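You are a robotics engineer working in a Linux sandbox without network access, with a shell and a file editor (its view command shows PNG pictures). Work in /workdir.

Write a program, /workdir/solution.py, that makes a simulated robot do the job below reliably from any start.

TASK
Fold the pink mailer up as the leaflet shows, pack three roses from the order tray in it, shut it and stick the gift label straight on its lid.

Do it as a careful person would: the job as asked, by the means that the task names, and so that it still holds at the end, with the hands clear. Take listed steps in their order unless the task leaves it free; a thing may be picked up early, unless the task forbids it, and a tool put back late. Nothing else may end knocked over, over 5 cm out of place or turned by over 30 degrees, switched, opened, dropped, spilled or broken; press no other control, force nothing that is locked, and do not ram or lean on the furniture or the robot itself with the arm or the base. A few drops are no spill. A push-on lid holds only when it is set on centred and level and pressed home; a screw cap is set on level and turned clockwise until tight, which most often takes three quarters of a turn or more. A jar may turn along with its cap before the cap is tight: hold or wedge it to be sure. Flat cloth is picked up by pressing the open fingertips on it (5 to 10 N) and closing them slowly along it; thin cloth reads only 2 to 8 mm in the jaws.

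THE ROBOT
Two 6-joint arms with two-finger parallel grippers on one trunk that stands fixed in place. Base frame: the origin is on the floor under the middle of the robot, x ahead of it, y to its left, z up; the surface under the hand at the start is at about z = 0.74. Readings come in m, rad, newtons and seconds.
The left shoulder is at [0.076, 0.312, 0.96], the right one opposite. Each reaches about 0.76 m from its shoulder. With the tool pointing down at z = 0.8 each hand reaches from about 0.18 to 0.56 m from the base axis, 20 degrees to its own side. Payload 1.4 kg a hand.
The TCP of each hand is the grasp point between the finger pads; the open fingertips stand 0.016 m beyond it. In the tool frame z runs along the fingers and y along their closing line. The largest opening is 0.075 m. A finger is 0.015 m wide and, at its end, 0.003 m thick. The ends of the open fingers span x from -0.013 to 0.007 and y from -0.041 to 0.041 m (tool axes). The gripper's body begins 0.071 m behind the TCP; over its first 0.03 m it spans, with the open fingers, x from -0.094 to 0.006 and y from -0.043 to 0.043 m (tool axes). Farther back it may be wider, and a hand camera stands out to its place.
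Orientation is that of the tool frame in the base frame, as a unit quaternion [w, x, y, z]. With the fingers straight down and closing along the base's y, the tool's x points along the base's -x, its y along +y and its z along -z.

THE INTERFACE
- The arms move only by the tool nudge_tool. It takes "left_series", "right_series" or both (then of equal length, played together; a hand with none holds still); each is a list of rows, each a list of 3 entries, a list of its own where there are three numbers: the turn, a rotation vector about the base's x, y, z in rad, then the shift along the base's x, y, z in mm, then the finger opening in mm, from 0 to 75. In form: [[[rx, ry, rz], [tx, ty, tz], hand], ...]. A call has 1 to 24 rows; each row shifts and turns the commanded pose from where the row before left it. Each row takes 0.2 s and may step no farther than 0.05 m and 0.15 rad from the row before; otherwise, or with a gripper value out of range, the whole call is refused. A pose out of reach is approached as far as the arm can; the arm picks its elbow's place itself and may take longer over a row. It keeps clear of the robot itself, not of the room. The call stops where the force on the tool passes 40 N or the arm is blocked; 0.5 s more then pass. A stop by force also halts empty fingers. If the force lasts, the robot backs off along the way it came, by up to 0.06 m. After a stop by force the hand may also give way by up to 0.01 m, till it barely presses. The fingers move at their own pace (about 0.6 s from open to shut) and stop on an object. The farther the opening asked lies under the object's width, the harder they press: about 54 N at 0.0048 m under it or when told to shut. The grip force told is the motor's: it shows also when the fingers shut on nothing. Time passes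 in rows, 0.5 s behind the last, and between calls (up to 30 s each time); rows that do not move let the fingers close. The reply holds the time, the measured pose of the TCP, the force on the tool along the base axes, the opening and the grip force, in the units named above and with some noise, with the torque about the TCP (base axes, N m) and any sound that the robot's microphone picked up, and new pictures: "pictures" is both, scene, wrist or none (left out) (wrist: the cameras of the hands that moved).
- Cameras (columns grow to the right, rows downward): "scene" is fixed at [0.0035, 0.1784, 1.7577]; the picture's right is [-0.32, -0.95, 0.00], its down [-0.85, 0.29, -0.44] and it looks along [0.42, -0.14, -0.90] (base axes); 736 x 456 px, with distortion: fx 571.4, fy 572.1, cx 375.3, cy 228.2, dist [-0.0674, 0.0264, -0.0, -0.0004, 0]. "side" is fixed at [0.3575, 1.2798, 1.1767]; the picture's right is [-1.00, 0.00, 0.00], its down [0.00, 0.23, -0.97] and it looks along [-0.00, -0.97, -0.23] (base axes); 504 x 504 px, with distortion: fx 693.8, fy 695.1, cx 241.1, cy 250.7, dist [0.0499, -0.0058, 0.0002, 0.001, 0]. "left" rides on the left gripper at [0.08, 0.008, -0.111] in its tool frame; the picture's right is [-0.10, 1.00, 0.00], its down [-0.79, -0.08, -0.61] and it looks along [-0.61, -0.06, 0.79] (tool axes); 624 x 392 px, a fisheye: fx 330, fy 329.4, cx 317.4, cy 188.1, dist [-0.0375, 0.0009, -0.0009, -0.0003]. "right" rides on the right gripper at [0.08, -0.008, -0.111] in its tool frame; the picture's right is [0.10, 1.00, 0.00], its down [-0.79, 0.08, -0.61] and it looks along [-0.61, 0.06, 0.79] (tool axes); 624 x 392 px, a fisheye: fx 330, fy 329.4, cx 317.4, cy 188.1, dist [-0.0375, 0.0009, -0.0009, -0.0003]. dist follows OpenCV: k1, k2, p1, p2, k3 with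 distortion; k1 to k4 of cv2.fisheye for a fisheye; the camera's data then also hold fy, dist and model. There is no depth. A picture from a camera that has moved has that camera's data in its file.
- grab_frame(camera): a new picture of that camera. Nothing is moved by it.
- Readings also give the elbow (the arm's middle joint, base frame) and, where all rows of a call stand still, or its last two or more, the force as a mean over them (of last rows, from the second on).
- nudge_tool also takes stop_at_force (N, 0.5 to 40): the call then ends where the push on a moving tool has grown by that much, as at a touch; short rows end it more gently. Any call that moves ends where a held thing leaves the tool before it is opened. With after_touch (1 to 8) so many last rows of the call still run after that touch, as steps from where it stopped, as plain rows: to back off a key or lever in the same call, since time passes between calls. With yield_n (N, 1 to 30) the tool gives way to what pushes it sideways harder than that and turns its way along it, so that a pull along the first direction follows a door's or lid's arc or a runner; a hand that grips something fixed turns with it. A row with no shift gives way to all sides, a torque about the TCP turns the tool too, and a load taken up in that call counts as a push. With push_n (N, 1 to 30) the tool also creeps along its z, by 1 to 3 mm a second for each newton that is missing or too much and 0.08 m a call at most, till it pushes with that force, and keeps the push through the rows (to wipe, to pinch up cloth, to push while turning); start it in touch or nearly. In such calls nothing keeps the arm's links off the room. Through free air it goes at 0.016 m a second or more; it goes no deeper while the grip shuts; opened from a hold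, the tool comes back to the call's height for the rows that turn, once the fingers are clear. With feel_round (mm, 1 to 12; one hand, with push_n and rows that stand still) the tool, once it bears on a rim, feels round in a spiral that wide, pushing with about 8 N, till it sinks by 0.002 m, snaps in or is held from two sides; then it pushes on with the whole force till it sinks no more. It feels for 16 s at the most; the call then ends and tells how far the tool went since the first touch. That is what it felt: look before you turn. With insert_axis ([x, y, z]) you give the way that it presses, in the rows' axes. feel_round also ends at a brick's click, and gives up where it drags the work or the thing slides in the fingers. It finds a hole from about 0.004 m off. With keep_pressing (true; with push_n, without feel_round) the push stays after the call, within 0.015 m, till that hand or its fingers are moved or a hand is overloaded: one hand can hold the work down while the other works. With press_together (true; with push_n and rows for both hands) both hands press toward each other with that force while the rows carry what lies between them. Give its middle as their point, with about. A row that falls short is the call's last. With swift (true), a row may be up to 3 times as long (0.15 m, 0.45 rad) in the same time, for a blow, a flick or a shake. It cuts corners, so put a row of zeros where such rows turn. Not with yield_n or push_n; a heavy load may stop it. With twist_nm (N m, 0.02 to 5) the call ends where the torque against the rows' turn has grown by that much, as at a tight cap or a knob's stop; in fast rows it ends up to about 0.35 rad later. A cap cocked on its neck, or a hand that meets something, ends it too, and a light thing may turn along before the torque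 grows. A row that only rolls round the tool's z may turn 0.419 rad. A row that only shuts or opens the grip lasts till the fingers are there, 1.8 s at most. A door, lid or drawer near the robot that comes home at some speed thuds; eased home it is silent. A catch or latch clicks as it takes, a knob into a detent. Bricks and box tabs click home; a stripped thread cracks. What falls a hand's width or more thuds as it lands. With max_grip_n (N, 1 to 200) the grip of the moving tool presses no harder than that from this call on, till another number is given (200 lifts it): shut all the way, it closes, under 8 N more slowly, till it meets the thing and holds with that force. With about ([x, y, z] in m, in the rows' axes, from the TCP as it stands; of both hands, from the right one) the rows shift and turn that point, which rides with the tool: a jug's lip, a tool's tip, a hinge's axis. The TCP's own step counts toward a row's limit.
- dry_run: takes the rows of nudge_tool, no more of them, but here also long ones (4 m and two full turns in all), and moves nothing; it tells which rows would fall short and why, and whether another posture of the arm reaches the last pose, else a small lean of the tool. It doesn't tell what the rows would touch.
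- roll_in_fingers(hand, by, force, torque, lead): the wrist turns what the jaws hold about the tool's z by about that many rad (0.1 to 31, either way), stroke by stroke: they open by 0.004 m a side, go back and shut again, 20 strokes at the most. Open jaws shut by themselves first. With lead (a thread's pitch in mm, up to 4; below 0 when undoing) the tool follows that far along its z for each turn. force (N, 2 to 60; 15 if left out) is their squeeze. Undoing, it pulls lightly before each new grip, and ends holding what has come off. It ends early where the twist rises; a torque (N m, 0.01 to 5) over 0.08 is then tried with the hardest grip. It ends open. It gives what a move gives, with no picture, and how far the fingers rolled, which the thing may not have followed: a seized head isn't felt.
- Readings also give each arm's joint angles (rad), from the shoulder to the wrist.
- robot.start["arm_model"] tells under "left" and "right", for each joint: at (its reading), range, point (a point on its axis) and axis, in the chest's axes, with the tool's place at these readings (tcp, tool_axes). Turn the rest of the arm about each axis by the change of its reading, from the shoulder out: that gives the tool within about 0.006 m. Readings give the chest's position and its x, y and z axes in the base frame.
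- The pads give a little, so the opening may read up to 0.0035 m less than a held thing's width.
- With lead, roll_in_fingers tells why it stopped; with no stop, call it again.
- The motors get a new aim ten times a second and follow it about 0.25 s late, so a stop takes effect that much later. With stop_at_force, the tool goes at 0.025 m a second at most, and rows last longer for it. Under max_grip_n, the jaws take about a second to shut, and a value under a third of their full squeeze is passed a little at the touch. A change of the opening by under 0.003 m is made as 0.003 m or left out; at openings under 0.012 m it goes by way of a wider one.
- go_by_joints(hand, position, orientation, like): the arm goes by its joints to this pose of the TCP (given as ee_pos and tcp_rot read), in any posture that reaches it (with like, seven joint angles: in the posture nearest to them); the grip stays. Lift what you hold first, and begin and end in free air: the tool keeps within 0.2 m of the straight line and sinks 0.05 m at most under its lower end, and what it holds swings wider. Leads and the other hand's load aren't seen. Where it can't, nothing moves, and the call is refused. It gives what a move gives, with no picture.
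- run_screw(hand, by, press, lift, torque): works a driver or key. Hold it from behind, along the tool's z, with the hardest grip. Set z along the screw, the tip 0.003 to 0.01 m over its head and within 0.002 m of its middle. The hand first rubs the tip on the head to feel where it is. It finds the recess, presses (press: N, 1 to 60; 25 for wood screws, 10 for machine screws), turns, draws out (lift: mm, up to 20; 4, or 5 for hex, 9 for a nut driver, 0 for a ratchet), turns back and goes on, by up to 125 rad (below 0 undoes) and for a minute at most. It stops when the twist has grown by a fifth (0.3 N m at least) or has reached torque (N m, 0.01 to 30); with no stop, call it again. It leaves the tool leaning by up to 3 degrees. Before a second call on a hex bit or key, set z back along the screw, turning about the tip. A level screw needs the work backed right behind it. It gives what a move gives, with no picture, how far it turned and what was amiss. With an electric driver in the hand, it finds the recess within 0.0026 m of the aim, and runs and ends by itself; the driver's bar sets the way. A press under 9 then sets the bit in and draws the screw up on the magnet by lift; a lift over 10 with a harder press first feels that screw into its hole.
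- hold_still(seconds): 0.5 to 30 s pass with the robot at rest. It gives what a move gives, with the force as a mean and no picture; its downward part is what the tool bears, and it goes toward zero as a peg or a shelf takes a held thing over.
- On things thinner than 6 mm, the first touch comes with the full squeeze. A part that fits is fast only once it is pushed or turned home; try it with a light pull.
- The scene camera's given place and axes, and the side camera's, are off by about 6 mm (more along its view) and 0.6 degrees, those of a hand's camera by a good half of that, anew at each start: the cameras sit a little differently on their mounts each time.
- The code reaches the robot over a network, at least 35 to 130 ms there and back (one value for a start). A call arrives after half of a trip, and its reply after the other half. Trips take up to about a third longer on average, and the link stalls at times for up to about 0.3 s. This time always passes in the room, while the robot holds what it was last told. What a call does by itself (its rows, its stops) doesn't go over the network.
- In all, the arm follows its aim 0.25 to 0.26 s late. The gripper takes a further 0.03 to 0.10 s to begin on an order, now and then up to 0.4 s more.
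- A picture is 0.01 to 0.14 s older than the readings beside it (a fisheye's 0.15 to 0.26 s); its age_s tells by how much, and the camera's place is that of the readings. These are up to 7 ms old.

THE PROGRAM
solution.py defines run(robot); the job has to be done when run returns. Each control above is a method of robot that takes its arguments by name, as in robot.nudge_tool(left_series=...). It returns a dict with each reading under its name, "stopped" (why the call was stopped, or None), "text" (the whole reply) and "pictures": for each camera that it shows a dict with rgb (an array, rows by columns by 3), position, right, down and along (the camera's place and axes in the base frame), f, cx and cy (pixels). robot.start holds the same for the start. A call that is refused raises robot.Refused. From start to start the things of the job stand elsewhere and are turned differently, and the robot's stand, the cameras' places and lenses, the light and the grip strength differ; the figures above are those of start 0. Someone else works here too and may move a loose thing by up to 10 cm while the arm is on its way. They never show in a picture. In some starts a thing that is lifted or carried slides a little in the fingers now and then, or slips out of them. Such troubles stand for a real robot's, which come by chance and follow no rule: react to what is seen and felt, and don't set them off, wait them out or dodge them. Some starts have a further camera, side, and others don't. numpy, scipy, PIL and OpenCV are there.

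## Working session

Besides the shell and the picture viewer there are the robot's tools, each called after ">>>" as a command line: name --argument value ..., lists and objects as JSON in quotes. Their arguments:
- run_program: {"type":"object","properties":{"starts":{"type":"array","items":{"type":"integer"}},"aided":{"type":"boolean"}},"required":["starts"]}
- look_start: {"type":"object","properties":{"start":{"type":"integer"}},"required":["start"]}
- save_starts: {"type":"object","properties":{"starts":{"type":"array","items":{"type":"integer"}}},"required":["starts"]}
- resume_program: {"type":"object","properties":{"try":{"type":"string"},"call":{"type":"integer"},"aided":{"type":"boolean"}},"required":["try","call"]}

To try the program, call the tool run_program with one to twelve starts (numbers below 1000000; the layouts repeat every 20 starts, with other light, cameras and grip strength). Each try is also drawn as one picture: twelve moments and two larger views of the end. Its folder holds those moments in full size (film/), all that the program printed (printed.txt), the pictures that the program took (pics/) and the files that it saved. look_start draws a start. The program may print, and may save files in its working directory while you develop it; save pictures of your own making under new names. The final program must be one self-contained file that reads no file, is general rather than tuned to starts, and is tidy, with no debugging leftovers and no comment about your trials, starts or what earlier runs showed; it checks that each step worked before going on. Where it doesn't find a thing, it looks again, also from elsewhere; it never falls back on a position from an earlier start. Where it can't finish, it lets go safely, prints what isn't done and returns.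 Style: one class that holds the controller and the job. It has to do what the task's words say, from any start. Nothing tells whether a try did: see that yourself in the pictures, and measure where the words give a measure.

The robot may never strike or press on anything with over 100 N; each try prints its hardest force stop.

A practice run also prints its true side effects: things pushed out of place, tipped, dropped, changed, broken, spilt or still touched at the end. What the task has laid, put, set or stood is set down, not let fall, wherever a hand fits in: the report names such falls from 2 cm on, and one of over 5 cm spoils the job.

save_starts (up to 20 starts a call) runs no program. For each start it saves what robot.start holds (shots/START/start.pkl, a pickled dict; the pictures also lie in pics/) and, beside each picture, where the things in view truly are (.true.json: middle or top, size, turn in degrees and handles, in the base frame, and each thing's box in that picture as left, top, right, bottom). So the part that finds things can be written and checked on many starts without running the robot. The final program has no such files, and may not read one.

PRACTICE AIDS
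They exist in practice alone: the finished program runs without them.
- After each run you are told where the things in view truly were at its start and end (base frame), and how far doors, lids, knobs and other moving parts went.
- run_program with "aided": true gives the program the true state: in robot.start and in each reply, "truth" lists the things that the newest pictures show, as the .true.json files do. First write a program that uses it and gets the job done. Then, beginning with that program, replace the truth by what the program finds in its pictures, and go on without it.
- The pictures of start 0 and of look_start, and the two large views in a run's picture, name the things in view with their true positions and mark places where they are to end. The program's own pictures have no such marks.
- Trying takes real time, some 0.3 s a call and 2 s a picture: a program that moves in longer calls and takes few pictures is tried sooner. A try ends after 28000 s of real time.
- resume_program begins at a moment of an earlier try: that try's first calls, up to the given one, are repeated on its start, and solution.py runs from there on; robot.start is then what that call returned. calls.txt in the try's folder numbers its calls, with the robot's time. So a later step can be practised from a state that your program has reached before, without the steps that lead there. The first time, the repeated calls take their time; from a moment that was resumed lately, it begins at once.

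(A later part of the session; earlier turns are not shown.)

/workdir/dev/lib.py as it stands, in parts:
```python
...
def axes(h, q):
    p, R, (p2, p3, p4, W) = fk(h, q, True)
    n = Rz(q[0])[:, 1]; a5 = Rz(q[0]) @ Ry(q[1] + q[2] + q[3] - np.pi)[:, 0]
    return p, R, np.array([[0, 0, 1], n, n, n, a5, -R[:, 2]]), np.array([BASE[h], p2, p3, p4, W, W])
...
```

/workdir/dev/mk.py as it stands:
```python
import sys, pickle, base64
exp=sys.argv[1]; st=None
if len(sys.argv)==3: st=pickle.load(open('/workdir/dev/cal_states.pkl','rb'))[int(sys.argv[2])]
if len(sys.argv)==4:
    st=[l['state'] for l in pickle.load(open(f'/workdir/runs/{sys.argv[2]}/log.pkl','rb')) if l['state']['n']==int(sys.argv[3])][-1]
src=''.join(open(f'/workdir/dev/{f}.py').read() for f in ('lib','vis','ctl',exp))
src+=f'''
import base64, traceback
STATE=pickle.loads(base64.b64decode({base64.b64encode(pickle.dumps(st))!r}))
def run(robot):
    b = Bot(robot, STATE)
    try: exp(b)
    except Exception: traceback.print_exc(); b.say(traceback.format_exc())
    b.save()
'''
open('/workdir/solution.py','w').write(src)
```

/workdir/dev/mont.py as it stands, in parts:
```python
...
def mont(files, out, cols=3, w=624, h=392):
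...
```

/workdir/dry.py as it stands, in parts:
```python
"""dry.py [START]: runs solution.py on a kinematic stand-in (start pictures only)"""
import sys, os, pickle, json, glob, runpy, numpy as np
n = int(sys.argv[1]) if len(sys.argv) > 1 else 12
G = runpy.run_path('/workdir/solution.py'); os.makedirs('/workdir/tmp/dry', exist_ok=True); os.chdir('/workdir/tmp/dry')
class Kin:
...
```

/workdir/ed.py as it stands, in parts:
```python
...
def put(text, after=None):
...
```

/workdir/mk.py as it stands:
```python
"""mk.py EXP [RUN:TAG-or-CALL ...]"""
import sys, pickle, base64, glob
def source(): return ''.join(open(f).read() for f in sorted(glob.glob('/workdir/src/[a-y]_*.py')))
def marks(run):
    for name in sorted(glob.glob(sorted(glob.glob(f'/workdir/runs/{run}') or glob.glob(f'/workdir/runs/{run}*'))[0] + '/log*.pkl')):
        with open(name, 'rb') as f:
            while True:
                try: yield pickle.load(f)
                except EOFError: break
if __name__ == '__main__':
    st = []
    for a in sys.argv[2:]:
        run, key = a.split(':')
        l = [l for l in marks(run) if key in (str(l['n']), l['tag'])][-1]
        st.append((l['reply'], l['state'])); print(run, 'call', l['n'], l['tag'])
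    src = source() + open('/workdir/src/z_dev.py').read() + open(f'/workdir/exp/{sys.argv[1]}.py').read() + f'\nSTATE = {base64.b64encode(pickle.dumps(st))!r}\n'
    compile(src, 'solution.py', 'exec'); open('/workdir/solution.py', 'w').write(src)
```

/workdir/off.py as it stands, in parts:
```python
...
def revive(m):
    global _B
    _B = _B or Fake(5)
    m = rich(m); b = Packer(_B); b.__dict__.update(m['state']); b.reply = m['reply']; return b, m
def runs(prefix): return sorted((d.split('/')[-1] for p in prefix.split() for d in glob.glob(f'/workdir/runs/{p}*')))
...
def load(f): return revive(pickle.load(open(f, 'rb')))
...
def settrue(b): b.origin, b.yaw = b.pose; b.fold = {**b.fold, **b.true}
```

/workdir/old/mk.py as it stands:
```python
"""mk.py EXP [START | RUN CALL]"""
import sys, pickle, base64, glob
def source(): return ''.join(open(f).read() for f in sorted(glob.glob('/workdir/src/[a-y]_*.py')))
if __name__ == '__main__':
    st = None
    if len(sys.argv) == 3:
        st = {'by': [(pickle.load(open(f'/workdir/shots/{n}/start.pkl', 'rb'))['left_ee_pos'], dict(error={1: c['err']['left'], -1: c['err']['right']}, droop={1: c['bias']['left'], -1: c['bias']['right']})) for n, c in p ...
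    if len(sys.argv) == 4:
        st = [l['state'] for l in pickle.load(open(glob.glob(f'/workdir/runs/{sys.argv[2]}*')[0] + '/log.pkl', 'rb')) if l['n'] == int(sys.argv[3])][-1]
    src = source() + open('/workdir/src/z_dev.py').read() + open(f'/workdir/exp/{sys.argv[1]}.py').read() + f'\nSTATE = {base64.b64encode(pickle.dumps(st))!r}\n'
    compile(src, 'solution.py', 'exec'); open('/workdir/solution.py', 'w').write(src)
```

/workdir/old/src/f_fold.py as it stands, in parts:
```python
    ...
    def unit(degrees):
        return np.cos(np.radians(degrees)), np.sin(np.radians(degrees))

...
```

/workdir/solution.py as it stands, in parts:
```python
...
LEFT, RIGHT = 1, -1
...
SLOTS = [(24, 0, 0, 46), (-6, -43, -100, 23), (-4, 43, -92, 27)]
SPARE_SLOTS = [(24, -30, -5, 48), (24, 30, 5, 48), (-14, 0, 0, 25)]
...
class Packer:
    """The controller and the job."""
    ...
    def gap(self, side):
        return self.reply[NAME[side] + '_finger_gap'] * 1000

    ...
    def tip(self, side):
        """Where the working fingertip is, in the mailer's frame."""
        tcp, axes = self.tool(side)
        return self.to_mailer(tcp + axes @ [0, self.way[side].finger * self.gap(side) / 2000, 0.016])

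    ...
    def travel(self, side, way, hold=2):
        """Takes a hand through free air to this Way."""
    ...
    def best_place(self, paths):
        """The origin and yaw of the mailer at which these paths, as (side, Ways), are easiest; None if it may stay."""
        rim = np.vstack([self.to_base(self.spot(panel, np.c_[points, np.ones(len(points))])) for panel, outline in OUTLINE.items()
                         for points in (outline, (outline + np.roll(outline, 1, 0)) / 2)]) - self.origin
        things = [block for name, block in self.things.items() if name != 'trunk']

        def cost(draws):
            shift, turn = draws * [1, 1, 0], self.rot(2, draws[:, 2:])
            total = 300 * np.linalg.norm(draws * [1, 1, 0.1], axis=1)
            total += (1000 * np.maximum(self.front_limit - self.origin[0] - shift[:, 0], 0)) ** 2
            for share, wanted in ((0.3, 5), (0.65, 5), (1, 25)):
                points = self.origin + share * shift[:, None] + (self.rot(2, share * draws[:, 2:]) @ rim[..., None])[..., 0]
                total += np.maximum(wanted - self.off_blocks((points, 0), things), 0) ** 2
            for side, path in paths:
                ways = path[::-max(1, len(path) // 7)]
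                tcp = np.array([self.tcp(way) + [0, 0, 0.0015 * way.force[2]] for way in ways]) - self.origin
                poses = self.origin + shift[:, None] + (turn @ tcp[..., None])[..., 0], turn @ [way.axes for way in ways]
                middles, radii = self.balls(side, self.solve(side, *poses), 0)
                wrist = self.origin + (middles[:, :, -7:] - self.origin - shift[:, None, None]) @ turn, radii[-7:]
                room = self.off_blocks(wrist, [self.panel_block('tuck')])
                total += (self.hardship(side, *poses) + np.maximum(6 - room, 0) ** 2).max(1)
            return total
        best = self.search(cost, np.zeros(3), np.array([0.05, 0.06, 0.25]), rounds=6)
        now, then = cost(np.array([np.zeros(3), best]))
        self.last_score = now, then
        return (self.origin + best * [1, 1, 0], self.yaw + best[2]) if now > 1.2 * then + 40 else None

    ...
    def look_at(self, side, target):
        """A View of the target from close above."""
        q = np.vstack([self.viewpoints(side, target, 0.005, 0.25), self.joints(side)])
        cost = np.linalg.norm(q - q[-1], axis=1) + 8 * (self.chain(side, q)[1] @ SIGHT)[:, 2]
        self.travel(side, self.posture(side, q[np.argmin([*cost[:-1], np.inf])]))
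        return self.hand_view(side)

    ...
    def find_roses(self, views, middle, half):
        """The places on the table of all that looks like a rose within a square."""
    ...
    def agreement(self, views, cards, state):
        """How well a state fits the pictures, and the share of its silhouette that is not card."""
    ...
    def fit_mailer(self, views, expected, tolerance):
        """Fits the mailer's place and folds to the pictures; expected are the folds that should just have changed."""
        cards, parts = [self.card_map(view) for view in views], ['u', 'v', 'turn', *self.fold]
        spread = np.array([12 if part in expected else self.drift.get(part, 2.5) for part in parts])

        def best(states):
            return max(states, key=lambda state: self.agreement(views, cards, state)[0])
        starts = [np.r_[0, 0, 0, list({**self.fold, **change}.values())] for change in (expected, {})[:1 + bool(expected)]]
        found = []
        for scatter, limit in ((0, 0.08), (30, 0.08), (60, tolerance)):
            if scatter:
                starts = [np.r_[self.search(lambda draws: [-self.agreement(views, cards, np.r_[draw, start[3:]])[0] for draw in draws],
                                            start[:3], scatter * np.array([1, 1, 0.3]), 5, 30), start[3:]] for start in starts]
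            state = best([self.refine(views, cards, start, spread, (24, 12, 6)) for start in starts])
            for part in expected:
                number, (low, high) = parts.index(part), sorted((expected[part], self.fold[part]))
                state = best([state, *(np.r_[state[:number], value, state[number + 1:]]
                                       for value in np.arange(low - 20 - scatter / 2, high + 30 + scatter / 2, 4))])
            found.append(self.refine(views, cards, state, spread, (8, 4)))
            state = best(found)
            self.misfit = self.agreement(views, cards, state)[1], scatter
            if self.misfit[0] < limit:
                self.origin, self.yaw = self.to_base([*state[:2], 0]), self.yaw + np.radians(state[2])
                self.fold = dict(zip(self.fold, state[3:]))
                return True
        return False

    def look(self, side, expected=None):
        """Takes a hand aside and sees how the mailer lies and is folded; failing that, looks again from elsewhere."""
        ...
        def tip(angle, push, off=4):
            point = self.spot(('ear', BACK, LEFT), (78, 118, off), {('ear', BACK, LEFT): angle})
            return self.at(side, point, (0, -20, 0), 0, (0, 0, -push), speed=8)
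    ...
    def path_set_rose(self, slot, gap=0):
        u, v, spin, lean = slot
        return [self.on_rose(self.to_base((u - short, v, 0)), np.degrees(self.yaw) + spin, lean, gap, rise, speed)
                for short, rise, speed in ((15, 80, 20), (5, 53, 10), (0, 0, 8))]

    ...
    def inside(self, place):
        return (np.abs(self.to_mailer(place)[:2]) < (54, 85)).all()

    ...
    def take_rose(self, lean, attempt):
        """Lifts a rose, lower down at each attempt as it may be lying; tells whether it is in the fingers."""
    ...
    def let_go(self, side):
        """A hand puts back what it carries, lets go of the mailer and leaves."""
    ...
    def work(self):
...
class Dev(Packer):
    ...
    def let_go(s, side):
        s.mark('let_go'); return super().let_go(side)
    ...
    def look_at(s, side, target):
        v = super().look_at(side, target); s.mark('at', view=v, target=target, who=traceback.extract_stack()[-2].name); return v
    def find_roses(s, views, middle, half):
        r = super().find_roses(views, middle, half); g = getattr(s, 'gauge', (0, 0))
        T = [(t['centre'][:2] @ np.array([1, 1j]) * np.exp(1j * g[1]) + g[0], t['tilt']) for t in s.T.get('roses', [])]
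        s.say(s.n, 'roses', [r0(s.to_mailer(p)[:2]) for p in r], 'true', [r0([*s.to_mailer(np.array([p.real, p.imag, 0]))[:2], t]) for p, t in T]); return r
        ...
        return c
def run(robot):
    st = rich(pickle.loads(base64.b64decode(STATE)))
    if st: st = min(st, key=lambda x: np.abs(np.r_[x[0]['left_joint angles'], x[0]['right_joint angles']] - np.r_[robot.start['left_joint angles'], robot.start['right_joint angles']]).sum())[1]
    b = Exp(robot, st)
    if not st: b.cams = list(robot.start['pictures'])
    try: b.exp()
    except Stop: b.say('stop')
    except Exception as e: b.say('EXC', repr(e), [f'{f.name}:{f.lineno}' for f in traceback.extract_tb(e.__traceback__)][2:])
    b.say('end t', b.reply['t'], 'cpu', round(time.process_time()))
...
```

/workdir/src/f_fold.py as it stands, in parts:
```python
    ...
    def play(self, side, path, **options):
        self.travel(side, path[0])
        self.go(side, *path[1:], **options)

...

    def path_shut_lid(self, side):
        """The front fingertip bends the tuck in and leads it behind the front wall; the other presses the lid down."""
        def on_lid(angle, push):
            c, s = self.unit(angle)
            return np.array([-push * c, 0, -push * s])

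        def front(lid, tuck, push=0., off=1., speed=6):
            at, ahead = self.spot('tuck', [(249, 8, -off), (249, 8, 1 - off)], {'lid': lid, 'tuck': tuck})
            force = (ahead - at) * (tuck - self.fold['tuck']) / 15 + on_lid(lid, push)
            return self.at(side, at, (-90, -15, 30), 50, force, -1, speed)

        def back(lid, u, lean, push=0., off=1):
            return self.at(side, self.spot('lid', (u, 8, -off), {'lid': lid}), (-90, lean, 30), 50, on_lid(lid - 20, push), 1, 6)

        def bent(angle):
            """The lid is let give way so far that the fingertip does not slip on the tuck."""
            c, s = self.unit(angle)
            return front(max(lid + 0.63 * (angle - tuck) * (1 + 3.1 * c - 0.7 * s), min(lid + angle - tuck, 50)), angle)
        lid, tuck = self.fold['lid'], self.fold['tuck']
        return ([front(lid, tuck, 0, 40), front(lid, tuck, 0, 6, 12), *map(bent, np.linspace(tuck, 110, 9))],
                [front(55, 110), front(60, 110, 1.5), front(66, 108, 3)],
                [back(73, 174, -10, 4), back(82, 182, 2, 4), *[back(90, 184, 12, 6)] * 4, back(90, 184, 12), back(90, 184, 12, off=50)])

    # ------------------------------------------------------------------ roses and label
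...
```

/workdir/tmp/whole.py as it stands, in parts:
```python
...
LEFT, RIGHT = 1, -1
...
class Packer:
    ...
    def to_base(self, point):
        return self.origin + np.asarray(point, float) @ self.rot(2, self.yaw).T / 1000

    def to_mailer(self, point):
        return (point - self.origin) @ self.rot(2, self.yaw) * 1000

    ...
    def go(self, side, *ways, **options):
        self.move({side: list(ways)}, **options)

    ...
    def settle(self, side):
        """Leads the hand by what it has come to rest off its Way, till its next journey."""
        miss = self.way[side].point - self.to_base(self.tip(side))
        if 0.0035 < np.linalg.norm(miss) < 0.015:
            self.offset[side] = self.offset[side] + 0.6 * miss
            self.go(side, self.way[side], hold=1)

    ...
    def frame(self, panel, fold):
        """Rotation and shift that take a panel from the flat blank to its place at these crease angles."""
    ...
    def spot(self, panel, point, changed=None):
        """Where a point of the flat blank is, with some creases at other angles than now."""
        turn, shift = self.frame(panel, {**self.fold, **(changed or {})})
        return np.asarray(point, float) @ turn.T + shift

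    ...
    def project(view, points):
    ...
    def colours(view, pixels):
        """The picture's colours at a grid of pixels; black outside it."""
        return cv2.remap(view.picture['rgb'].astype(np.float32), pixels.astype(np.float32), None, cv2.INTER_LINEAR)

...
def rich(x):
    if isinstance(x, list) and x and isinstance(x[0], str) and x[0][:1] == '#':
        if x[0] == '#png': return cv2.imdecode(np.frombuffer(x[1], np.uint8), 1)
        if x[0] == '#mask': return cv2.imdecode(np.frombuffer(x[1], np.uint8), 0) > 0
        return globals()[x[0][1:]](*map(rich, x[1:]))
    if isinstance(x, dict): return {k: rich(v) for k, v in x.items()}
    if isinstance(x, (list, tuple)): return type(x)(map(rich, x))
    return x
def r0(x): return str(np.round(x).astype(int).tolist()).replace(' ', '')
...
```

>>> resume_program --try "095_start62" --call 632 --aided true

```text
start 62: the program ran to its end; ended at 1214 s after 10 calls; force stops 0; side effects: gift mailer left roll is still touched; picture: runs/096_start62/film.png
truly, at the start (base frame, m): pink mailer middle [0.458, -0.218, 0.741], turned -107.0 degrees; rose middle [0.418, 0.192, 0.769], turned 40.0 degrees; pink mailer inside top [0.462, -0.22, 0.743], turned -107.0 degrees; rose middle [0.472, 0.139, 0.769], turned -30.0 degrees; rose middle [0.541, 0.172, 0.769], turned -100.0 degrees; gift label middle [0.563, -0.477, 0.815], turned -81.0 degrees; pink mailer front wall middle [0.379, -0.195, 0.741], turned to -0.0 degrees (shut 90.0, open 0.0); pink mailer right front ear middle [0.349, -0.299, 0.741], turned to -0.0 degrees (shut 90.0, open 0.0); pink mailer left front ear middle [0.412, -0.091, 0.741], turned to -0.0 degrees (shut 90.0, open 0.0); pink mailer right outer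 wall middle [0.424, -0.33, 0.741], turned to 0.0 degrees (shut 90.0, open 0.0); pink mailer right wall top middle [0.415, -0.361, 0.741], turned to -0.0 degrees (shut 90.0, open 0.0); pink mailer left outer wall middle [0.492, -0.107, 0.741], turned to 0.0 degrees (shut 90.0, open 0.0); pink mailer right inner wall middle [0.405, -0.391, 0.741], turned to -0.0 degrees (shut 90.0, open 0.0); pink mailer back wall middle [0.537, -0.242, 0.741], turned to -0.0 degrees (shut 90.0, open 0.0); pink mailer left wall top middle [0.501, -0.076, 0.741], turned to -0.0 degrees (shut 90.0, open 0.0); pink mailer right back ear middle [0.504, -0.346, 0.741], turned to 0.0 degrees (shut 90.0, open 0.0)
truly, at the end (base frame, m): pink mailer middle [0.409, -0.073, 0.741], turned -110.0 degrees; rose middle [0.434, -0.08, 0.768], turned -10.0 degrees; pink mailer inside top [0.413, -0.075, 0.743], turned -110.0 degrees; rose middle [0.395, -0.112, 0.768], turned -128.0 degrees; rose middle [0.41, -0.033, 0.768], turned -64.0 degrees; gift label middle [0.563, -0.477, 0.815], turned -81.0 degrees; pink mailer left wall top middle [0.438, 0.006, 0.799], turned to 80.2 degrees (shut 90.0, open 0.0); pink mailer left lid wing middle [0.435, -0.003, 0.776], turned to 95.6 degrees (shut 90.0, open 0.0); pink mailer left inner wall middle [0.437, 0.003, 0.772], turned to 99.0 degrees (shut 90.0, open 0.0); pink mailer left outer wall middle [0.439, 0.01, 0.77], turned to 90.4 degrees (shut 90.0, open 0.0); pink mailer left front ear middle [0.409, 0.017, 0.769], turned to 90.0 degrees (shut 90.0, open 0.0); pink mailer left back ear middle [0.466, -0.004, 0.768], turned to 90.0 degrees (shut 90.0, open 0.0); pink mailer lid middle [0.409, -0.073, 0.796], turned to 91.3 degrees (shut 90.0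, open 0.0); pink mailer front wall middle [0.358, -0.054, 0.77], turned to 89.2 degrees (shut 90.0, open 0.0); pink mailer tuck flap middle [0.361, -0.055, 0.769], turned to 88.3 degrees (shut 90.0, open 0.0); pink mailer right wall top middle [0.38, -0.153, 0.799], turned to 80.5 degrees (shut 90.0, open 0.0)
truly, parts that move: pink mailer front wall turns from 90 (shut) to 0 (open) degrees: -0 at the start, -0.4 to 89.6 on the way, 89.2 at the end; pink mailer right front ear turns from 90 (shut) to 0 (open) degrees: -0 at the start, -0 to 168.3 on the way, 89.5 at the end; pink mailer left front ear turns from 90 (shut) to 0 (open) degrees: -0 at the start, -0 to 167 on the way, 90 at the end; pink mailer right outer wall turns from 90 (shut) to 0 (open) degrees: 0 at the start, -0.2 to 90.4 on the way, 89.6 at the end; pink mailer right wall top turns from 90 (shut) to 0 (open) degrees: -0 at the start, -0 to 98.9 on the way, 80.5 at the end; pink mailer left outer wall turns from 90 (shut) to 0 (open) degrees: 0 at the start, -1.3 to 90.4 on the way, 90.4 at the end; pink mailer right inner wall turns from 90 (shut) to 0 (open) degrees: -0 at the start, -0 to 101.9 on the way, 98.7 at the end; pink mailer back wall turns from 90 (shut) to 0 (open) degrees: -0 at the start, -0 to 162 on the way, 90.8 at the end
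```

```bash
cd /workdir; T=20 ./lg
```

```text
096_start62
634 play r [-67,-11,100] d=[-3,-3,-2] F=[-1,-1,3] g=50.2 l=60 tk=56
635 exp r [-66,-11,93] d=[-6,-3,-3] F=[-5,-3,2] g=50.2 l=62 tk=64
636 exp r [-58,-12,91] d=[-7,-4,-3] F=[-5,-3,2] g=50.2 bw=89 l=61 tk=79
637 exp r [-49,-12,87] d=[-5,-4,-3] F=[-7,-4,3] g=50.2 bw=88 tk=97
638 settle r [-45,-11,88] d=[-1,-3,-2] F=[-8,-4,3] g=50.2 tk=104
639 settle r [-45,-12,88] d=[-1,-4,-2] F=[-6,-6,0] g=50.2 l=60
640 exp r [-51,-12,62] d=[0,-4,-1] F=[-4,-2,6] g=50.5 box=[-2,-1,1] l=79 tk=101
642 exp r [-20,-9,107] d=[5,-1,0] F=[0,0,-2] g=49.8 bw=91 fw=89 l=91 label=[283,-326,75,29,0] tk=88
end t 1214.2 cpu 2
```

```bash
cd /workdir && cat > tmp/t.py <<'E'
from off import *
for run in runs('092 095'):
    ms=[m for m in marks(run) if m['tag']=='lower_lid']
    if not ms: continue
    b,m=revive(ms[0])
    p=b.to_base(b.spot('tuck',(249,-8,0))); est=b.fold['lid'],b.fold['tuck']; settrue(b)
    R,t=b.frame('tuck',b.fold); loc=(b.to_mailer(p)-t)@R
    print(run[-2:], r0(est), r0((b.fold['lid'],b.fold['tuck'])), r0(loc-[249,-8,0]), end=' ; ')
E
./py tmp/t.py; grep -h -B1 -A1 'passed its limit' runs/09[25]*/log.txt | cut -c1-150 | head -20; grep -c 'passed its limit' runs/08[0-9]*/log.txt | grep -v ':0' | head -30
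```

```text
60 [42,50] [42,58] [1,0,-1] ; 61 [39,59] [41,56] [-1,1,2] ; 63 [39,56] [41,53] [-1,1,2] ; 64 [38,60] [42,57] [0,1,0] ; 65 [40,60] [42,57] [-1,1,2] ; 66 [38,64] [40,61] [-2,0,2] ; 67 [41,61] [42,59] [-1,1,2] ; 68 [41,58] [42,58] [-1,2,1] ; 69 [40,58] [41,55] [-2,1,2] ; 70 [41,64] [41,63] [2,-1,4] ; 76 [43,58] [42,58] [4,1,5] ; 62 [39,53] [42,50] [-1,2,1] ; 71 [42,60] [43,59] [-1,2,2] ; 72 [41,62] [42,61] [0,0,1] ; 73 [41,61] [42,57] [-1,1,3] ; 74 [40,60] [42,58] [-1,1,2] ; 75 [38,63] [41,58] [-3,2,2] ; 78 [41,62] [43,59] [0,1,3] ; 79 [41,66] [42,61] [0,2,3] ; 86 [40,61] [42,57] [0,1,3] ; 87 [41,66] [42,61] [1,2,4] ; 89 [37,58] [40,54] [-2,1,1] ; 97 [40,61] [42,59] [1,-1,2] ; 663 settle r [55,-166,78] d=[2,-1,2] F=[-1,1,3] g=23.5 
   !! 664 ['stopped in row 4 (right hand): the force on the tool passed its limit at 40 N (the readings are from after the stop); the commanded pose i
665 take_label r [54,-167,82] d=[0,-1,1] F=[1,-2,0] g=0.8 label=[74,-181,81,-34,1]
--
   !! 273 ['stopped in row 8 (left hand): the held thing left the tool; the commanded pose is now the measured one']
   !! 274 ['stopped in row 1 (right hand): the force on the tool passed its limit at 40 N (the readings are from after the stop); the commanded pose i
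275 roll_side_wall l [-13,80,28] d=[-1,2,-2] F=[1,-2,-1] g=14.0 box=[1,1,-1] bw=86 l=1 lbe=90 lfe=90 liw=106 low=90 lwt=71
--
601 shut_lid r [-44,-9,68] d=[7,-1,4] F=[-1,-1,6] g=50.1 box=[-3,0,0] fw=90 l=68 tk=118
   !! 602 ['stopped in row 16 (right hand): the force on the tool passed its limit at 40 N (the readings are from after the stop); the commanded pose 
603 shut_lid r [-27,-6,105] d=[-2,2,-1] F=[-1,0,-2] g=49.8 bw=92 fw=89 l=91 label=[215,-225,75,24,0] tk=88
runs/081_start21/log.txt:2
runs/081_start24/log.txt:3
runs/081_start30/log.txt:1
runs/081_start34/log.txt:1
runs/087_start45/log.txt:1
runs/087_start49/log.txt:2
```

```bash
cd /workdir && cat > tmp/e.py <<'E'
from ed import *
put('''
    def path_shut_lid(self, side):
        """The front fingertip bends the tuck in and leads it behind the front wall; the other presses the lid down.

        While the tuck is bent, the lid is let give way so far that the fingertip does not slip.
        """
        def on_lid(angle, push):
            c, s = self.unit(angle)
            return np.array([-push * c, 0, -push * s])

        def front(lid, tuck, u=256, push=0., off=1., speed=6):
            at, ahead = self.spot('tuck', [(u, 8, -off), (u, 8, 1 - off)], {'lid': lid, 'tuck': tuck})
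            force = (ahead - at) * (tuck - self.fold['tuck']) / 15 + on_lid(lid, push)
            return self.at(side, at, (-90, -15, 30), 50, force, -1, speed)

        def back(lid, u, lean, push=0., off=1):
            return self.at(side, self.spot('lid', (u, 8, -off), {'lid': lid}), (-90, lean, 30), 50, on_lid(lid - 20, push), 1, 6)
        lid, tuck = self.fold['lid'], self.fold['tuck']
        return ([front(lid, tuck, off=40), front(lid, tuck, off=6, speed=12), front(lid, tuck), front(lid + 8, tuck + 8),
                 front(lid + 10, 80), front(lid + 6, 95), front(44, 110)],
                [front(52, 110, 254), front(59, 110, 251, 1.5), front(65, 108, 249, 3)],
                [back(73, 174, -10, 4), back(82, 182, 2, 4), *[back(90, 184, 12, 6)] * 4, back(90, 184, 12), back(90, 184, 12, off=50)])
''')
E
PYTHONPATH=. python3 tmp/e.py; python3 ed.py path_shut_lid | tail -8; grep -c "def bent" src/f_fold.py; cat > exp/l1.py <<'E'
class Exp(Dev):
    def exp(s):
        s.watch = 1
        a, b, c = s.path_shut_lid(RIGHT)
        s.play(RIGHT, a)
        for _ in range(2): s.settle(RIGHT)
        s.go(RIGHT, *b[:2]); s.go(RIGHT, *b[2:])
        s.offset[RIGHT] = np.zeros(3)
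        s.go(RIGHT, *c)
E
python3 mk.py l1 095_start62:632 095_start62:660 092_start76:574
```

```text
        def back(lid, u, lean, push=0., off=1):
            return self.at(side, self.spot('lid', (u, 8, -off), {'lid': lid}), (-90, lean, 30), 50, on_lid(lid - 20, push), 1, 6)
        lid, tuck = self.fold['lid'], self.fold['tuck']
        return ([front(lid, tuck, off=40), front(lid, tuck, off=6, speed=12), front(lid, tuck), front(lid + 8, tuck + 8),
                 front(lid + 10, 80), front(lid + 6, 95), front(44, 110)],
                [front(52, 110, 254), front(59, 110, 251, 1.5), front(65, 108, 249, 3)],
                [back(73, 174, -10, 4), back(82, 182, 2, 4), *[back(90, 184, 12, 6)] * 4, back(90, 184, 12), back(90, 184, 12, off=50)])

0
095_start62 call 632 lower_lid
095_start62 call 660 shut_lid
092_start76 call 574 lower_lid
```

>>> resume_program --try "095_start62" --call 632 --aided true

```text
start 62: the program ran to its end; ended at 1214 s after 8 calls; force stops 0; side effects: gift mailer left roll is still touched; picture: runs/097_start62/film.png
truly, at the start (base frame, m): pink mailer middle [0.458, -0.218, 0.741], turned -107.0 degrees; rose middle [0.418, 0.192, 0.769], turned 40.0 degrees; pink mailer inside top [0.462, -0.22, 0.743], turned -107.0 degrees; rose middle [0.472, 0.139, 0.769], turned -30.0 degrees; rose middle [0.541, 0.172, 0.769], turned -100.0 degrees; gift label middle [0.563, -0.477, 0.815], turned -81.0 degrees; pink mailer front wall middle [0.379, -0.195, 0.741], turned to -0.0 degrees (shut 90.0, open 0.0); pink mailer right front ear middle [0.349, -0.299, 0.741], turned to -0.0 degrees (shut 90.0, open 0.0); pink mailer left front ear middle [0.412, -0.091, 0.741], turned to -0.0 degrees (shut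 90.0, open 0.0); pink mailer right outer wall middle [0.424, -0.33, 0.741], turned to 0.0 degrees (shut 90.0, open 0.0); pink mailer right wall top middle [0.415, -0.361, 0.741], turned to -0.0 degrees (shut 90.0, open 0.0); pink mailer left outer wall middle [0.492, -0.107, 0.741], turned to 0.0 degrees (shut 90.0, open 0.0); pink mailer right inner wall middle [0.405, -0.391, 0.741], turned to -0.0 degrees (shut 90.0, open 0.0); pink mailer back wall middle [0.537, -0.242, 0.741], turned to -0.0 degrees (shut 90.0, open 0.0); pink mailer left wall top middle [0.501, -0.076, 0.741], turned to -0.0 degrees (shut 90.0, open 0.0); pink mailer right back ear middle [0.504, -0.346, 0.741], turned to 0.0 degrees (shut 90.0, open 0.0)
truly, at the end (base frame, m): pink mailer middle [0.409, -0.073, 0.741], turned -110.0 degrees; gift label middle [0.563, -0.477, 0.815], turned -81.0 degrees; pink mailer left wall top middle [0.438, 0.007, 0.799], turned to 80.2 degrees (shut 90.0, open 0.0); pink mailer left lid wing middle [0.435, -0.003, 0.776], turned to 95.6 degrees (shut 90.0, open 0.0); pink mailer left inner wall middle [0.437, 0.003, 0.772], turned to 99.0 degrees (shut 90.0, open 0.0); pink mailer left outer wall middle [0.44, 0.01, 0.77], turned to 89.6 degrees (shut 90.0, open 0.0); pink mailer left front ear middle [0.41, 0.017, 0.769], turned to 89.5 degrees (shut 90.0, open 0.0); pink mailer lid middle [0.409, -0.073, 0.796], turned to 91.2 degrees (shut 90.0, open 0.0); pink mailer front wall middle [0.358, -0.054, 0.77], turned to 89.1 degrees (shut 90.0, open 0.0); pink mailer tuck flap middle [0.361, -0.055, 0.769], turned to 88.4 degrees (shut 90.0, open 0.0); pink mailer right wall top middle [0.38, -0.153, 0.799], turned to 80.5 degrees (shut 90.0, open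 0.0); pink mailer right lid wing middle [0.384, -0.144, 0.775], turned to 95.4 degrees (shut 90.0, open 0.0); pink mailer right front ear middle [0.351, -0.142, 0.769], turned to 89.5 degrees (shut 90.0, open 0.0); pink mailer back wall middle [0.459, -0.092, 0.77], turned to 91.3 degrees (shut 90.0, open 0.0); pink mailer right inner wall middle [0.381, -0.15, 0.772], turned to 98.7 degrees (shut 90.0, open 0.0); pink mailer right outer wall middle [0.378, -0.156, 0.77], turned to 89.6 degrees (shut 90.0, open 0.0)
truly, parts that move: pink mailer front wall turns from 90 (shut) to 0 (open) degrees: -0 at the start, -0 to 89.6 on the way, 89.1 at the end; pink mailer right front ear turns from 90 (shut) to 0 (open) degrees: -0 at the start, -0 to 89.5 on the way, 89.5 at the end; pink mailer left front ear turns from 90 (shut) to 0 (open) degrees: -0 at the start, -0 to 89.5 on the way, 89.5 at the end; pink mailer right outer wall turns from 90 (shut) to 0 (open) degrees: 0 at the start, 0 to 89.6 on the way, 89.6 at the end; pink mailer right wall top turns from 90 (shut) to 0 (open) degrees: -0 at the start, -0 to 80.5 on the way, 80.5 at the end; pink mailer left outer wall turns from 90 (shut) to 0 (open) degrees: 0 at the start, 0 to 90.4 on the way, 89.6 at the end; pink mailer right inner wall turns from 90 (shut) to 0 (open) degrees: -0 at the start, -0 to 98.7 on the way, 98.7 at the end; pink mailer back wall turns from 90 (shut) to 0 (open) degrees: -0 at the start, -0 to 91.3 on the way, 91.3 at the end
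```

>>> resume_program --try "092_start76" --call 574 --aided true

```text
start 76: the program ran to its end; ended at 1143 s after 6 calls; force stops 0; side effects: gift mailer left side is still touched; gift mailer left roll is still touched; picture: runs/098_start76/film.png
truly, at the start (base frame, m): pink mailer middle [0.413, -0.046, 0.741], turned -71.0 degrees; rose middle [0.428, 0.258, 0.769], turned -50.0 degrees; pink mailer inside top [0.417, -0.045, 0.743], turned -71.0 degrees; rose middle [0.396, 0.327, 0.769], turned 20.0 degrees; rose middle [0.504, 0.265, 0.769], turned -120.0 degrees; gift label middle [0.518, -0.353, 0.815], turned -72.0 degrees; pink mailer front wall middle [0.335, -0.073, 0.741], turned to -0.0 degrees (shut 90.0, open 0.0); pink mailer right front ear middle [0.371, -0.175, 0.741], turned to -0.0 degrees (shut 90.0, open 0.0); pink mailer left inner wall middle [0.355, 0.124, 0.741], turned to -0.0 degrees (shut 90.0, open 0.0); order tray middle [0.439, 0.277, 0.746], turned 60.0 degrees; pink mailer left wall top middle [0.365, 0.094, 0.741], turned to -0.0 degrees (shut 90.0, open 0.0); pink mailer right outer wall middle [0.451, -0.157, 0.741], turned to 0.0 degrees (shut 90.0, open 0.0); pink mailer left front ear middle [0.301, 0.03, 0.741], turned to -0.0 degrees (shut 90.0, open 0.0); pink mailer right wall top middle [0.461, -0.187, 0.741], turned to -0.0 degrees (shut 90.0, open 0.0); pink mailer left outer wall middle [0.375, 0.064, 0.741], turned to 0.0 degrees (shut 90.0, open 0.0); pink mailer right inner wall middle [0.471, -0.217, 0.741], turned to -0.0 degrees (shut 90.0, open 0.0)
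truly, at the end (base frame, m): pink mailer middle [0.371, -0.063, 0.741], turned -103.0 degrees; rose middle [0.396, -0.071, 0.768], turned -145.0 degrees; rose middle [0.356, -0.106, 0.768], turned -114.0 degrees; rose middle [0.382, -0.028, 0.768], turned -82.0 degrees; gift label middle [0.518, -0.353, 0.815], turned -72.0 degrees; pink mailer left wall top middle [0.39, 0.019, 0.799], turned to 82.1 degrees (shut 90.0, open 0.0); pink mailer left lid wing middle [0.388, 0.009, 0.776], turned to 97.4 degrees (shut 90.0, open 0.0); pink mailer left outer wall middle [0.391, 0.023, 0.77], turned to 90.4 degrees (shut 90.0, open 0.0); pink mailer left inner wall middle [0.389, 0.016, 0.771], turned to 97.2 degrees (shut 90.0, open 0.0); pink mailer lid middle [0.372, -0.063, 0.796], turned to 91.2 degrees (shut 90.0, open 0.0); pink mailer front wall middle [0.318, -0.051, 0.77], turned to 89.1 degrees (shut 90.0, open 0.0); pink mailer tuck flap middle [0.321, -0.052, 0.769], turned to 88.4 degrees (shut 90.0, open 0.0); pink mailer right wall top middle [0.352, -0.146, 0.799], turned to 80.5 degrees (shut 90.0, open 0.0); pink mailer right lid wing middle [0.355, -0.136, 0.776], turned to 97.0 degrees (shut 90.0, open 0.0); pink mailer back wall middle [0.423, -0.075, 0.77], turned to 91.3 degrees (shut 90.0, open 0.0); pink mailer right inner wall middle [0.353, -0.143, 0.772], turned to 98.7 degrees (shut 90.0, open 0.0)
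truly, parts that move: pink mailer front wall turns from 90 (shut) to 0 (open) degrees: -0 at the start, -0 to 89.7 on the way, 89.1 at the end; pink mailer right front ear turns from 90 (shut) to 0 (open) degrees: -0 at the start, -0 to 89.5 on the way, 89.5 at the end; pink mailer left inner wall turns from 90 (shut) to 0 (open) degrees: -0 at the start, -0 to 97.2 on the way, 97.2 at the end; pink mailer left wall top turns from 90 (shut) to 0 (open) degrees: -0 at the start, -0 to 82.1 on the way, 82.1 at the end; pink mailer right outer wall turns from 90 (shut) to 0 (open) degrees: 0 at the start, 0 to 89.6 on the way, 89.6 at the end; pink mailer left front ear turns from 90 (shut) to 0 (open) degrees: -0 at the start, -0 to 90 on the way, 90 at the end; pink mailer right wall top turns from 90 (shut) to 0 (open) degrees: -0 at the start, -0 to 80.5 on the way, 80.5 at the end; pink mailer left outer wall turns from 90 (shut) to 0 (open) degrees: 0 at the start, 0 to 90.4 on the way, 90.4 at the end
```

```bash
cd /workdir; T=20 ./lg 2
```

```text
097_start62
634 play r [-46,-11,90] d=[-3,-3,-3] F=[-8,-3,2] g=50.2 bw=89 l=56 tk=103
635 settle r [-45,-11,92] d=[-1,-3,-2] F=[-6,-4,1] g=50.2 l=55 tk=105
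636 settle r [-45,-11,92] d=[-1,-3,-2] F=[-6,-4,2] g=50.2 
637 exp r [-46,-12,73] d=[3,-4,0] F=[-2,-2,6] g=50.5 box=[-2,-2,0] l=65 tk=111
638 exp r [-44,-10,67] d=[7,-2,2] F=[-2,-2,8] g=50.5 l=70 tk=117
   !! 639 ['stopped in row 18 (right hand): the held thing left the tool; the commanded pose is now the measured one']
640 exp r [-24,-8,105] d=[0,0,-2] F=[0,0,-3] g=50.2 bw=91 fw=89 l=91 label=[283,-326,75,29,0] tk=88
end t 1213.5 cpu 1
098_start76
576 play r [-44,-8,94] d=[0,0,0] F=[-5,-2,1] g=50.7 bw=90 l=52 tk=108
577 exp r [-46,-8,74] d=[2,0,2] F=[-2,-1,5] g=50.2 l=64 tk=112
578 exp r [-49,-8,66] d=[1,0,2] F=[-3,-2,6] g=50.3 l=72 tk=109
580 exp r [-23,-6,106] d=[1,2,-1] F=[0,-1,-2] g=49.8 bw=91 fw=89 l=91 label=[204,-252,75,31,0] tk=88
end t 1143.0 cpu 1
```

```bash
cd /workdir && cat > fin.py <<'E'
"""fin.py: builds the final solution.py"""
import re, mk
s = mk.source()
s = re.sub(r'^ *self\.last_score = .*\n', '', s, flags=re.M)
s = s.replace('''            self.misfit = self.agreement(views, cards, state)[1], scatter
            if self.misfit[0] < limit:''', '''            if self.agreement(views, cards, state)[1] < limit:''')
assert 'misfit' not in s and 'last_score' not in s
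s += '\n\ndef run(robot):\n    Packer(robot).work()\n'
compile(s, 'solution.py', 'exec'); open('/workdir/solution.py', 'w').write(s)
E
python3 - <<'E'
import cv2
im=cv2.imread('/workdir/runs/095_start87/film.png'); cv2.imwrite('/workdir/tmp/a.png', im[400:])
E
```

```text
(no output)
```

View /workdir/tmp/a.png

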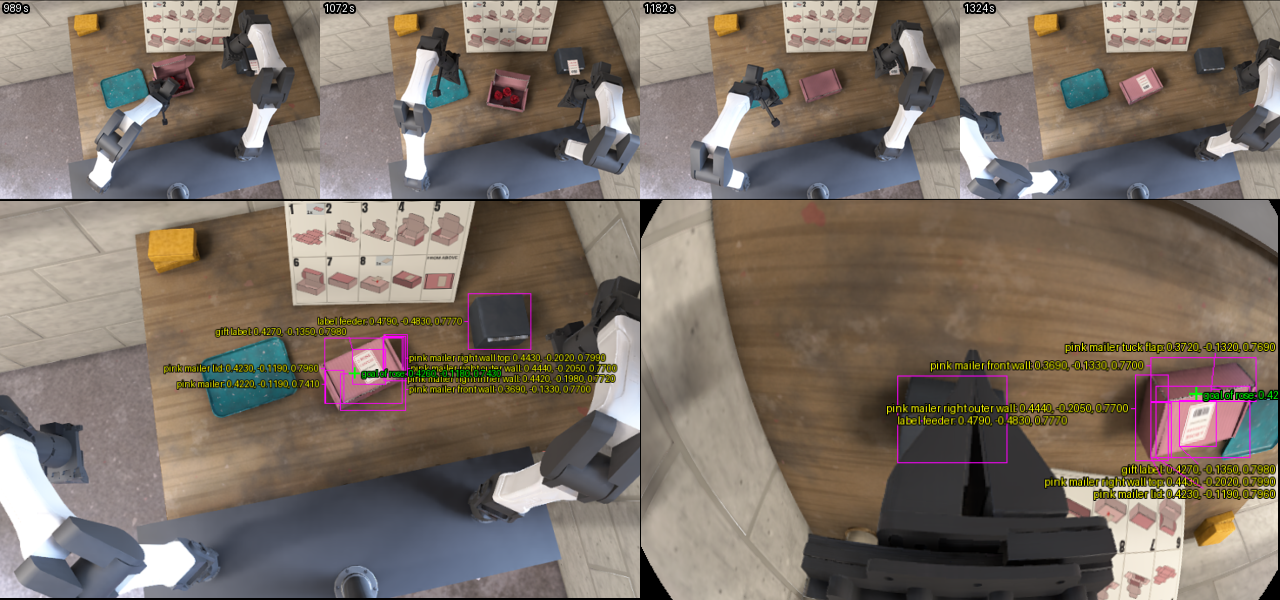

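```bash
cd /workdir && cat > tmp/t.py <<'E'
from off import *
ims=[]
for run in runs('092 095')[:20]:
    m=next(m for m in marks(run) if m['tag']=='calibrate'); b,_=revive(m)
    m=next(m for m in marks(run) if m['tag']=='fit'); m=rich(m)
    ms=[x for x in __import__('itertools').islice(marks(run),6) if x['tag']=='survey']
    v=rich(ms[-1])['views'][0]
    L=b.things['leaflet']; foot=L.middle-L.axes@[.1,0,.3]
    y,z=np.meshgrid(np.arange(-.03,-.22,-.001),np.arange(.15,0,-.001))
    P=foot+np.dstack([0*y,y,z])@L.axes.T
    ims.append(np.uint8(b.colours(v,b.project(v,P)))[...,::-1].copy())
mont(ims,'/workdir/tmp/a.png',7,190,150)
E
./py tmp/t.py
```

```text
(no output)
```

View /workdir/tmp/a.png

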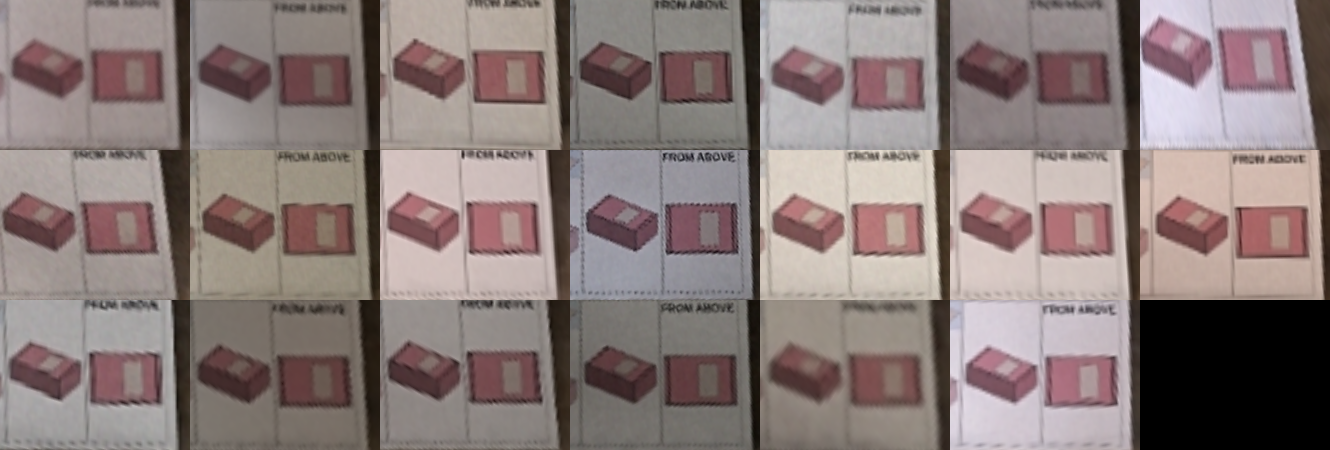

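```bash
cd /workdir && for n in 62 73 89; do echo == $n; awk '/===== fold_mailer/{p=1} /===== pack/{p=0} p' runs/095_start$n/log.txt | grep -A1 'LOOK pack_rose ' | grep roses | cut -c1-130; done; for r in runs/095*; do echo $(awk '/===== fold_mailer/{p=1} /===== pack/{p=0} p' $r/log.txt | grep ' play l' | grep -o -E 'd=[^ ]*|tilt=[0-9]*'); done; python3 fin.py; wc solution.py; python3 -m pyflakes solution.py 2>&1 | head
```

```text
== 62
398 roses [] true ['[251,213,0]', '[179,197,0]', '[151,269,0]']
407 roses [] true ['[251,212,0]', '[179,197,0]', '[151,269,0]']
431 roses ['[25,4]'] true ['[28,4,0]', '[179,197,0]', '[151,268,0]']
456 roses ['[-2,-38]', '[29,7]'] true ['[28,4,0]', '[-4,-42,0]', '[151,269,0]']
480 roses ['[-4,41]', '[-5,-38]', '[27,5]'] true ['[28,4,0]', '[-5,-42,0]', '[-5,41,0]']
== 73
395 roses ['[21,-1]'] true ['[25,0,0]', '[281,295,0]', '[238,232,0]']
420 roses ['[-9,-40]', '[21,1]'] true ['[25,1,0]', '[-6,-42,0]', '[238,232,0]']
443 roses ['[-8,-39]', '[21,1]'] true ['[25,1,0]', '[-7,-41,0]', '[250,244,0]']
469 roses ['[-6,46]', '[-11,-41]', '[20,0]'] true ['[24,1,0]', '[-7,-41,0]', '[-4,47,0]']
== 89
387 roses ['[19,1]'] true ['[20,2,0]', '[146,379,0]', '[147,303,0]']
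409 roses ['[19,4]'] true ['[20,3,0]', '[145,380,0]', '[162,303,0]']
434 roses ['[-2,-42]', '[20,2]'] true ['[20,3,0]', '[-4,-44,0]', '[145,380,0]']
458 roses ['[-4,36]', '[-5,-41]', '[16,6]'] true ['[19,2,0]', '[-4,-44,0]', '[-4,38,0]']
d=[0,3,1] d=[3,4,-1] d=[2,2,1] d=[-1,2,1]
d=[-1,4,4] d=[0,3,4] d=[2,-1,4]
d=[-2,1,1] d=[-2,3,0] d=[-2,2,1]
d=[-1,1,1] d=[-1,1,2] d=[0,5,1]
d=[-1,3,3] d=[-1,1,2] d=[-1,-1,3]
d=[-2,3,-2] d=[0,2,2] d=[-1,2,-2]
d=[-2,0,-1] d=[-2,1,1] d=[-1,0,2]
d=[-3,1,1] d=[-3,2,-1] d=[-2,1,-1]
d=[-2,1,3] d=[-2,0,1] d=[-1,0,0]
d=[-2,6,0] d=[-2,3,0] d=[-1,0,-1]
d=[-2,1,3] d=[0,0,0] d=[-1,1,0]
d=[-3,1,1] d=[-4,3,1] d=[-2,3,1]
  1786  12663 103950 solution.py
python3.13: No module named pyflakes
```

```bash
cd /workdir && f(){ awk -v a=$2 -v b=$3 '{n=($1=="!!")?$2:$1} n+0>=a && n+0<=b' runs/095_start$1/log.txt | grep -v travel | cut -c1-140; }; f 62 374 392; echo; f 73 421 436; echo; f 89 388 402
```

```text
374 roses ['[250,199]', '[176,197]', '[149,266]'] true ['[152,268,0]', '[179,196,0]', '[256,200,0]']
377 roses ['[253,200]'] true ['[152,268,0]', '[179,196,0]', '[256,200,0]']
382 take_rose l [257,198,21] d=[-2,-1,-2] F=[-4,2,2] g=64.0 bw=88 fw=89 l=1
383 take_rose l [259,197,23] d=[1,-2,0] F=[-2,1,2] g=43.6 
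384 take_rose l [257,201,99] d=[-2,2,-4] F=[-1,-1,-2] g=41.9 
   !! 385 ['stopped in row 1 (left hand): the held thing left the tool; the commanded pose is now the measured one']
388 play l [29,3,22] d=[0,3,1] F=[-1,-1,2] g=0.0 
389 pack_rose l [17,2,101] d=[2,2,0] F=[0,0,-3] g=5.9 

422 roses ['[233,231]'] true ['[25,1,0]', '[-6,-42,0]', '[238,232,0]']
425 roses ['[236,233]'] true ['[25,1,0]', '[-6,-42,0]', '[238,232,0]']
429 take_rose l [236,236,22] d=[-1,3,0] F=[-3,1,1] g=64.1 
430 take_rose l [237,234,22] d=[1,1,1] F=[-3,2,2] g=42.5 
   !! 431 ['stopped in row 8 (left hand): the held thing left the tool; the commanded pose is now the measured one']
432 take_rose l [237,234,100] d=[0,1,-2] F=[0,0,-2] g=0.0 box=[-1,-1,0] bw=88 fw=89 l=5

389 roses ['[145,375]', '[145,299]'] true ['[20,2,0]', '[146,379,0]', '[147,303,0]']
392 roses ['[148,301]'] true ['[20,2,0]', '[146,379,0]', '[147,303,0]']
396 take_rose l [148,301,20] d=[0,0,-1] F=[0,0,2] g=63.9 bw=89 fw=87 l=-1
397 take_rose l [147,301,20] d=[-1,-1,-2] F=[1,0,3] g=43.5 
   !! 398 ['stopped in row 7 (left hand): the held thing left the tool; the commanded pose is now the measured one']
399 take_rose l [148,300,100] d=[0,-1,-2] F=[-1,-1,-2] g=0.2 bw=91 fw=89 l=-4
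```

```bash
cd /workdir && cat > tmp/e.py <<'E'
from ed import *
put('''
    def set_rose(self, slot):
        """Carries the held rose to its place, or back to the tray if it does not go in; tells whether it is in."""
        path, self.load[LEFT] = self.path_set_rose(slot), 38
        self.travel(LEFT, path[0])
        if self.gap(LEFT) < 25:
            return False
        self.go(LEFT, *path[1:])
        down = self.tip(LEFT)[2] < 38
        way_out = self.path_set_rose(slot, down * (self.gap(LEFT) + 7))[::-1]
        self.go(LEFT, *way_out[:1] * 3, *way_out)
        if not down:
            self.let_go(LEFT)
        return down

    def pack_rose(self, attempt):
        """Sets a rose in the first free place in the mailer, and counts those that are in."""
        slot = max(SLOTS + SPARE_SLOTS,
                   key=lambda slot: min([42, *(np.linalg.norm(place[:2] - slot[:2]) for place in self.packed)]))
        wanted = len(self.packed) + (self.take_rose(slot[3], attempt) and self.set_rose(slot))
        self.load[LEFT], self.taken_from = 0, {}
        for _ in range(2):
            view = self.look_at(LEFT, self.to_base((0, 0, 90)))
            self.look(LEFT)
            self.packed = [self.to_mailer(place) for place in self.find_roses([view], self.origin, 0.11) if self.inside(place)]
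            if len(self.packed) >= wanted:
                break
''', 'take_rose')
E
PYTHONPATH=. python3 tmp/e.py; python3 mk.py y2 && T=120 python3 dry.py 12; python3 fin.py; cp solution.py old/final_v1.py; tail -5 solution.py
```

```text
tick_label 670 1004.4000000000783
671 release l [27,42,193] d=[1,1,4] F=[0,1,0] g=22.5 
end t 1017.0000000000807 cpu 36

                print(f'Not done: take the {NAME[side]} hand clear. Reason: {trouble}.')


def run(robot):
    Packer(robot).work()
```

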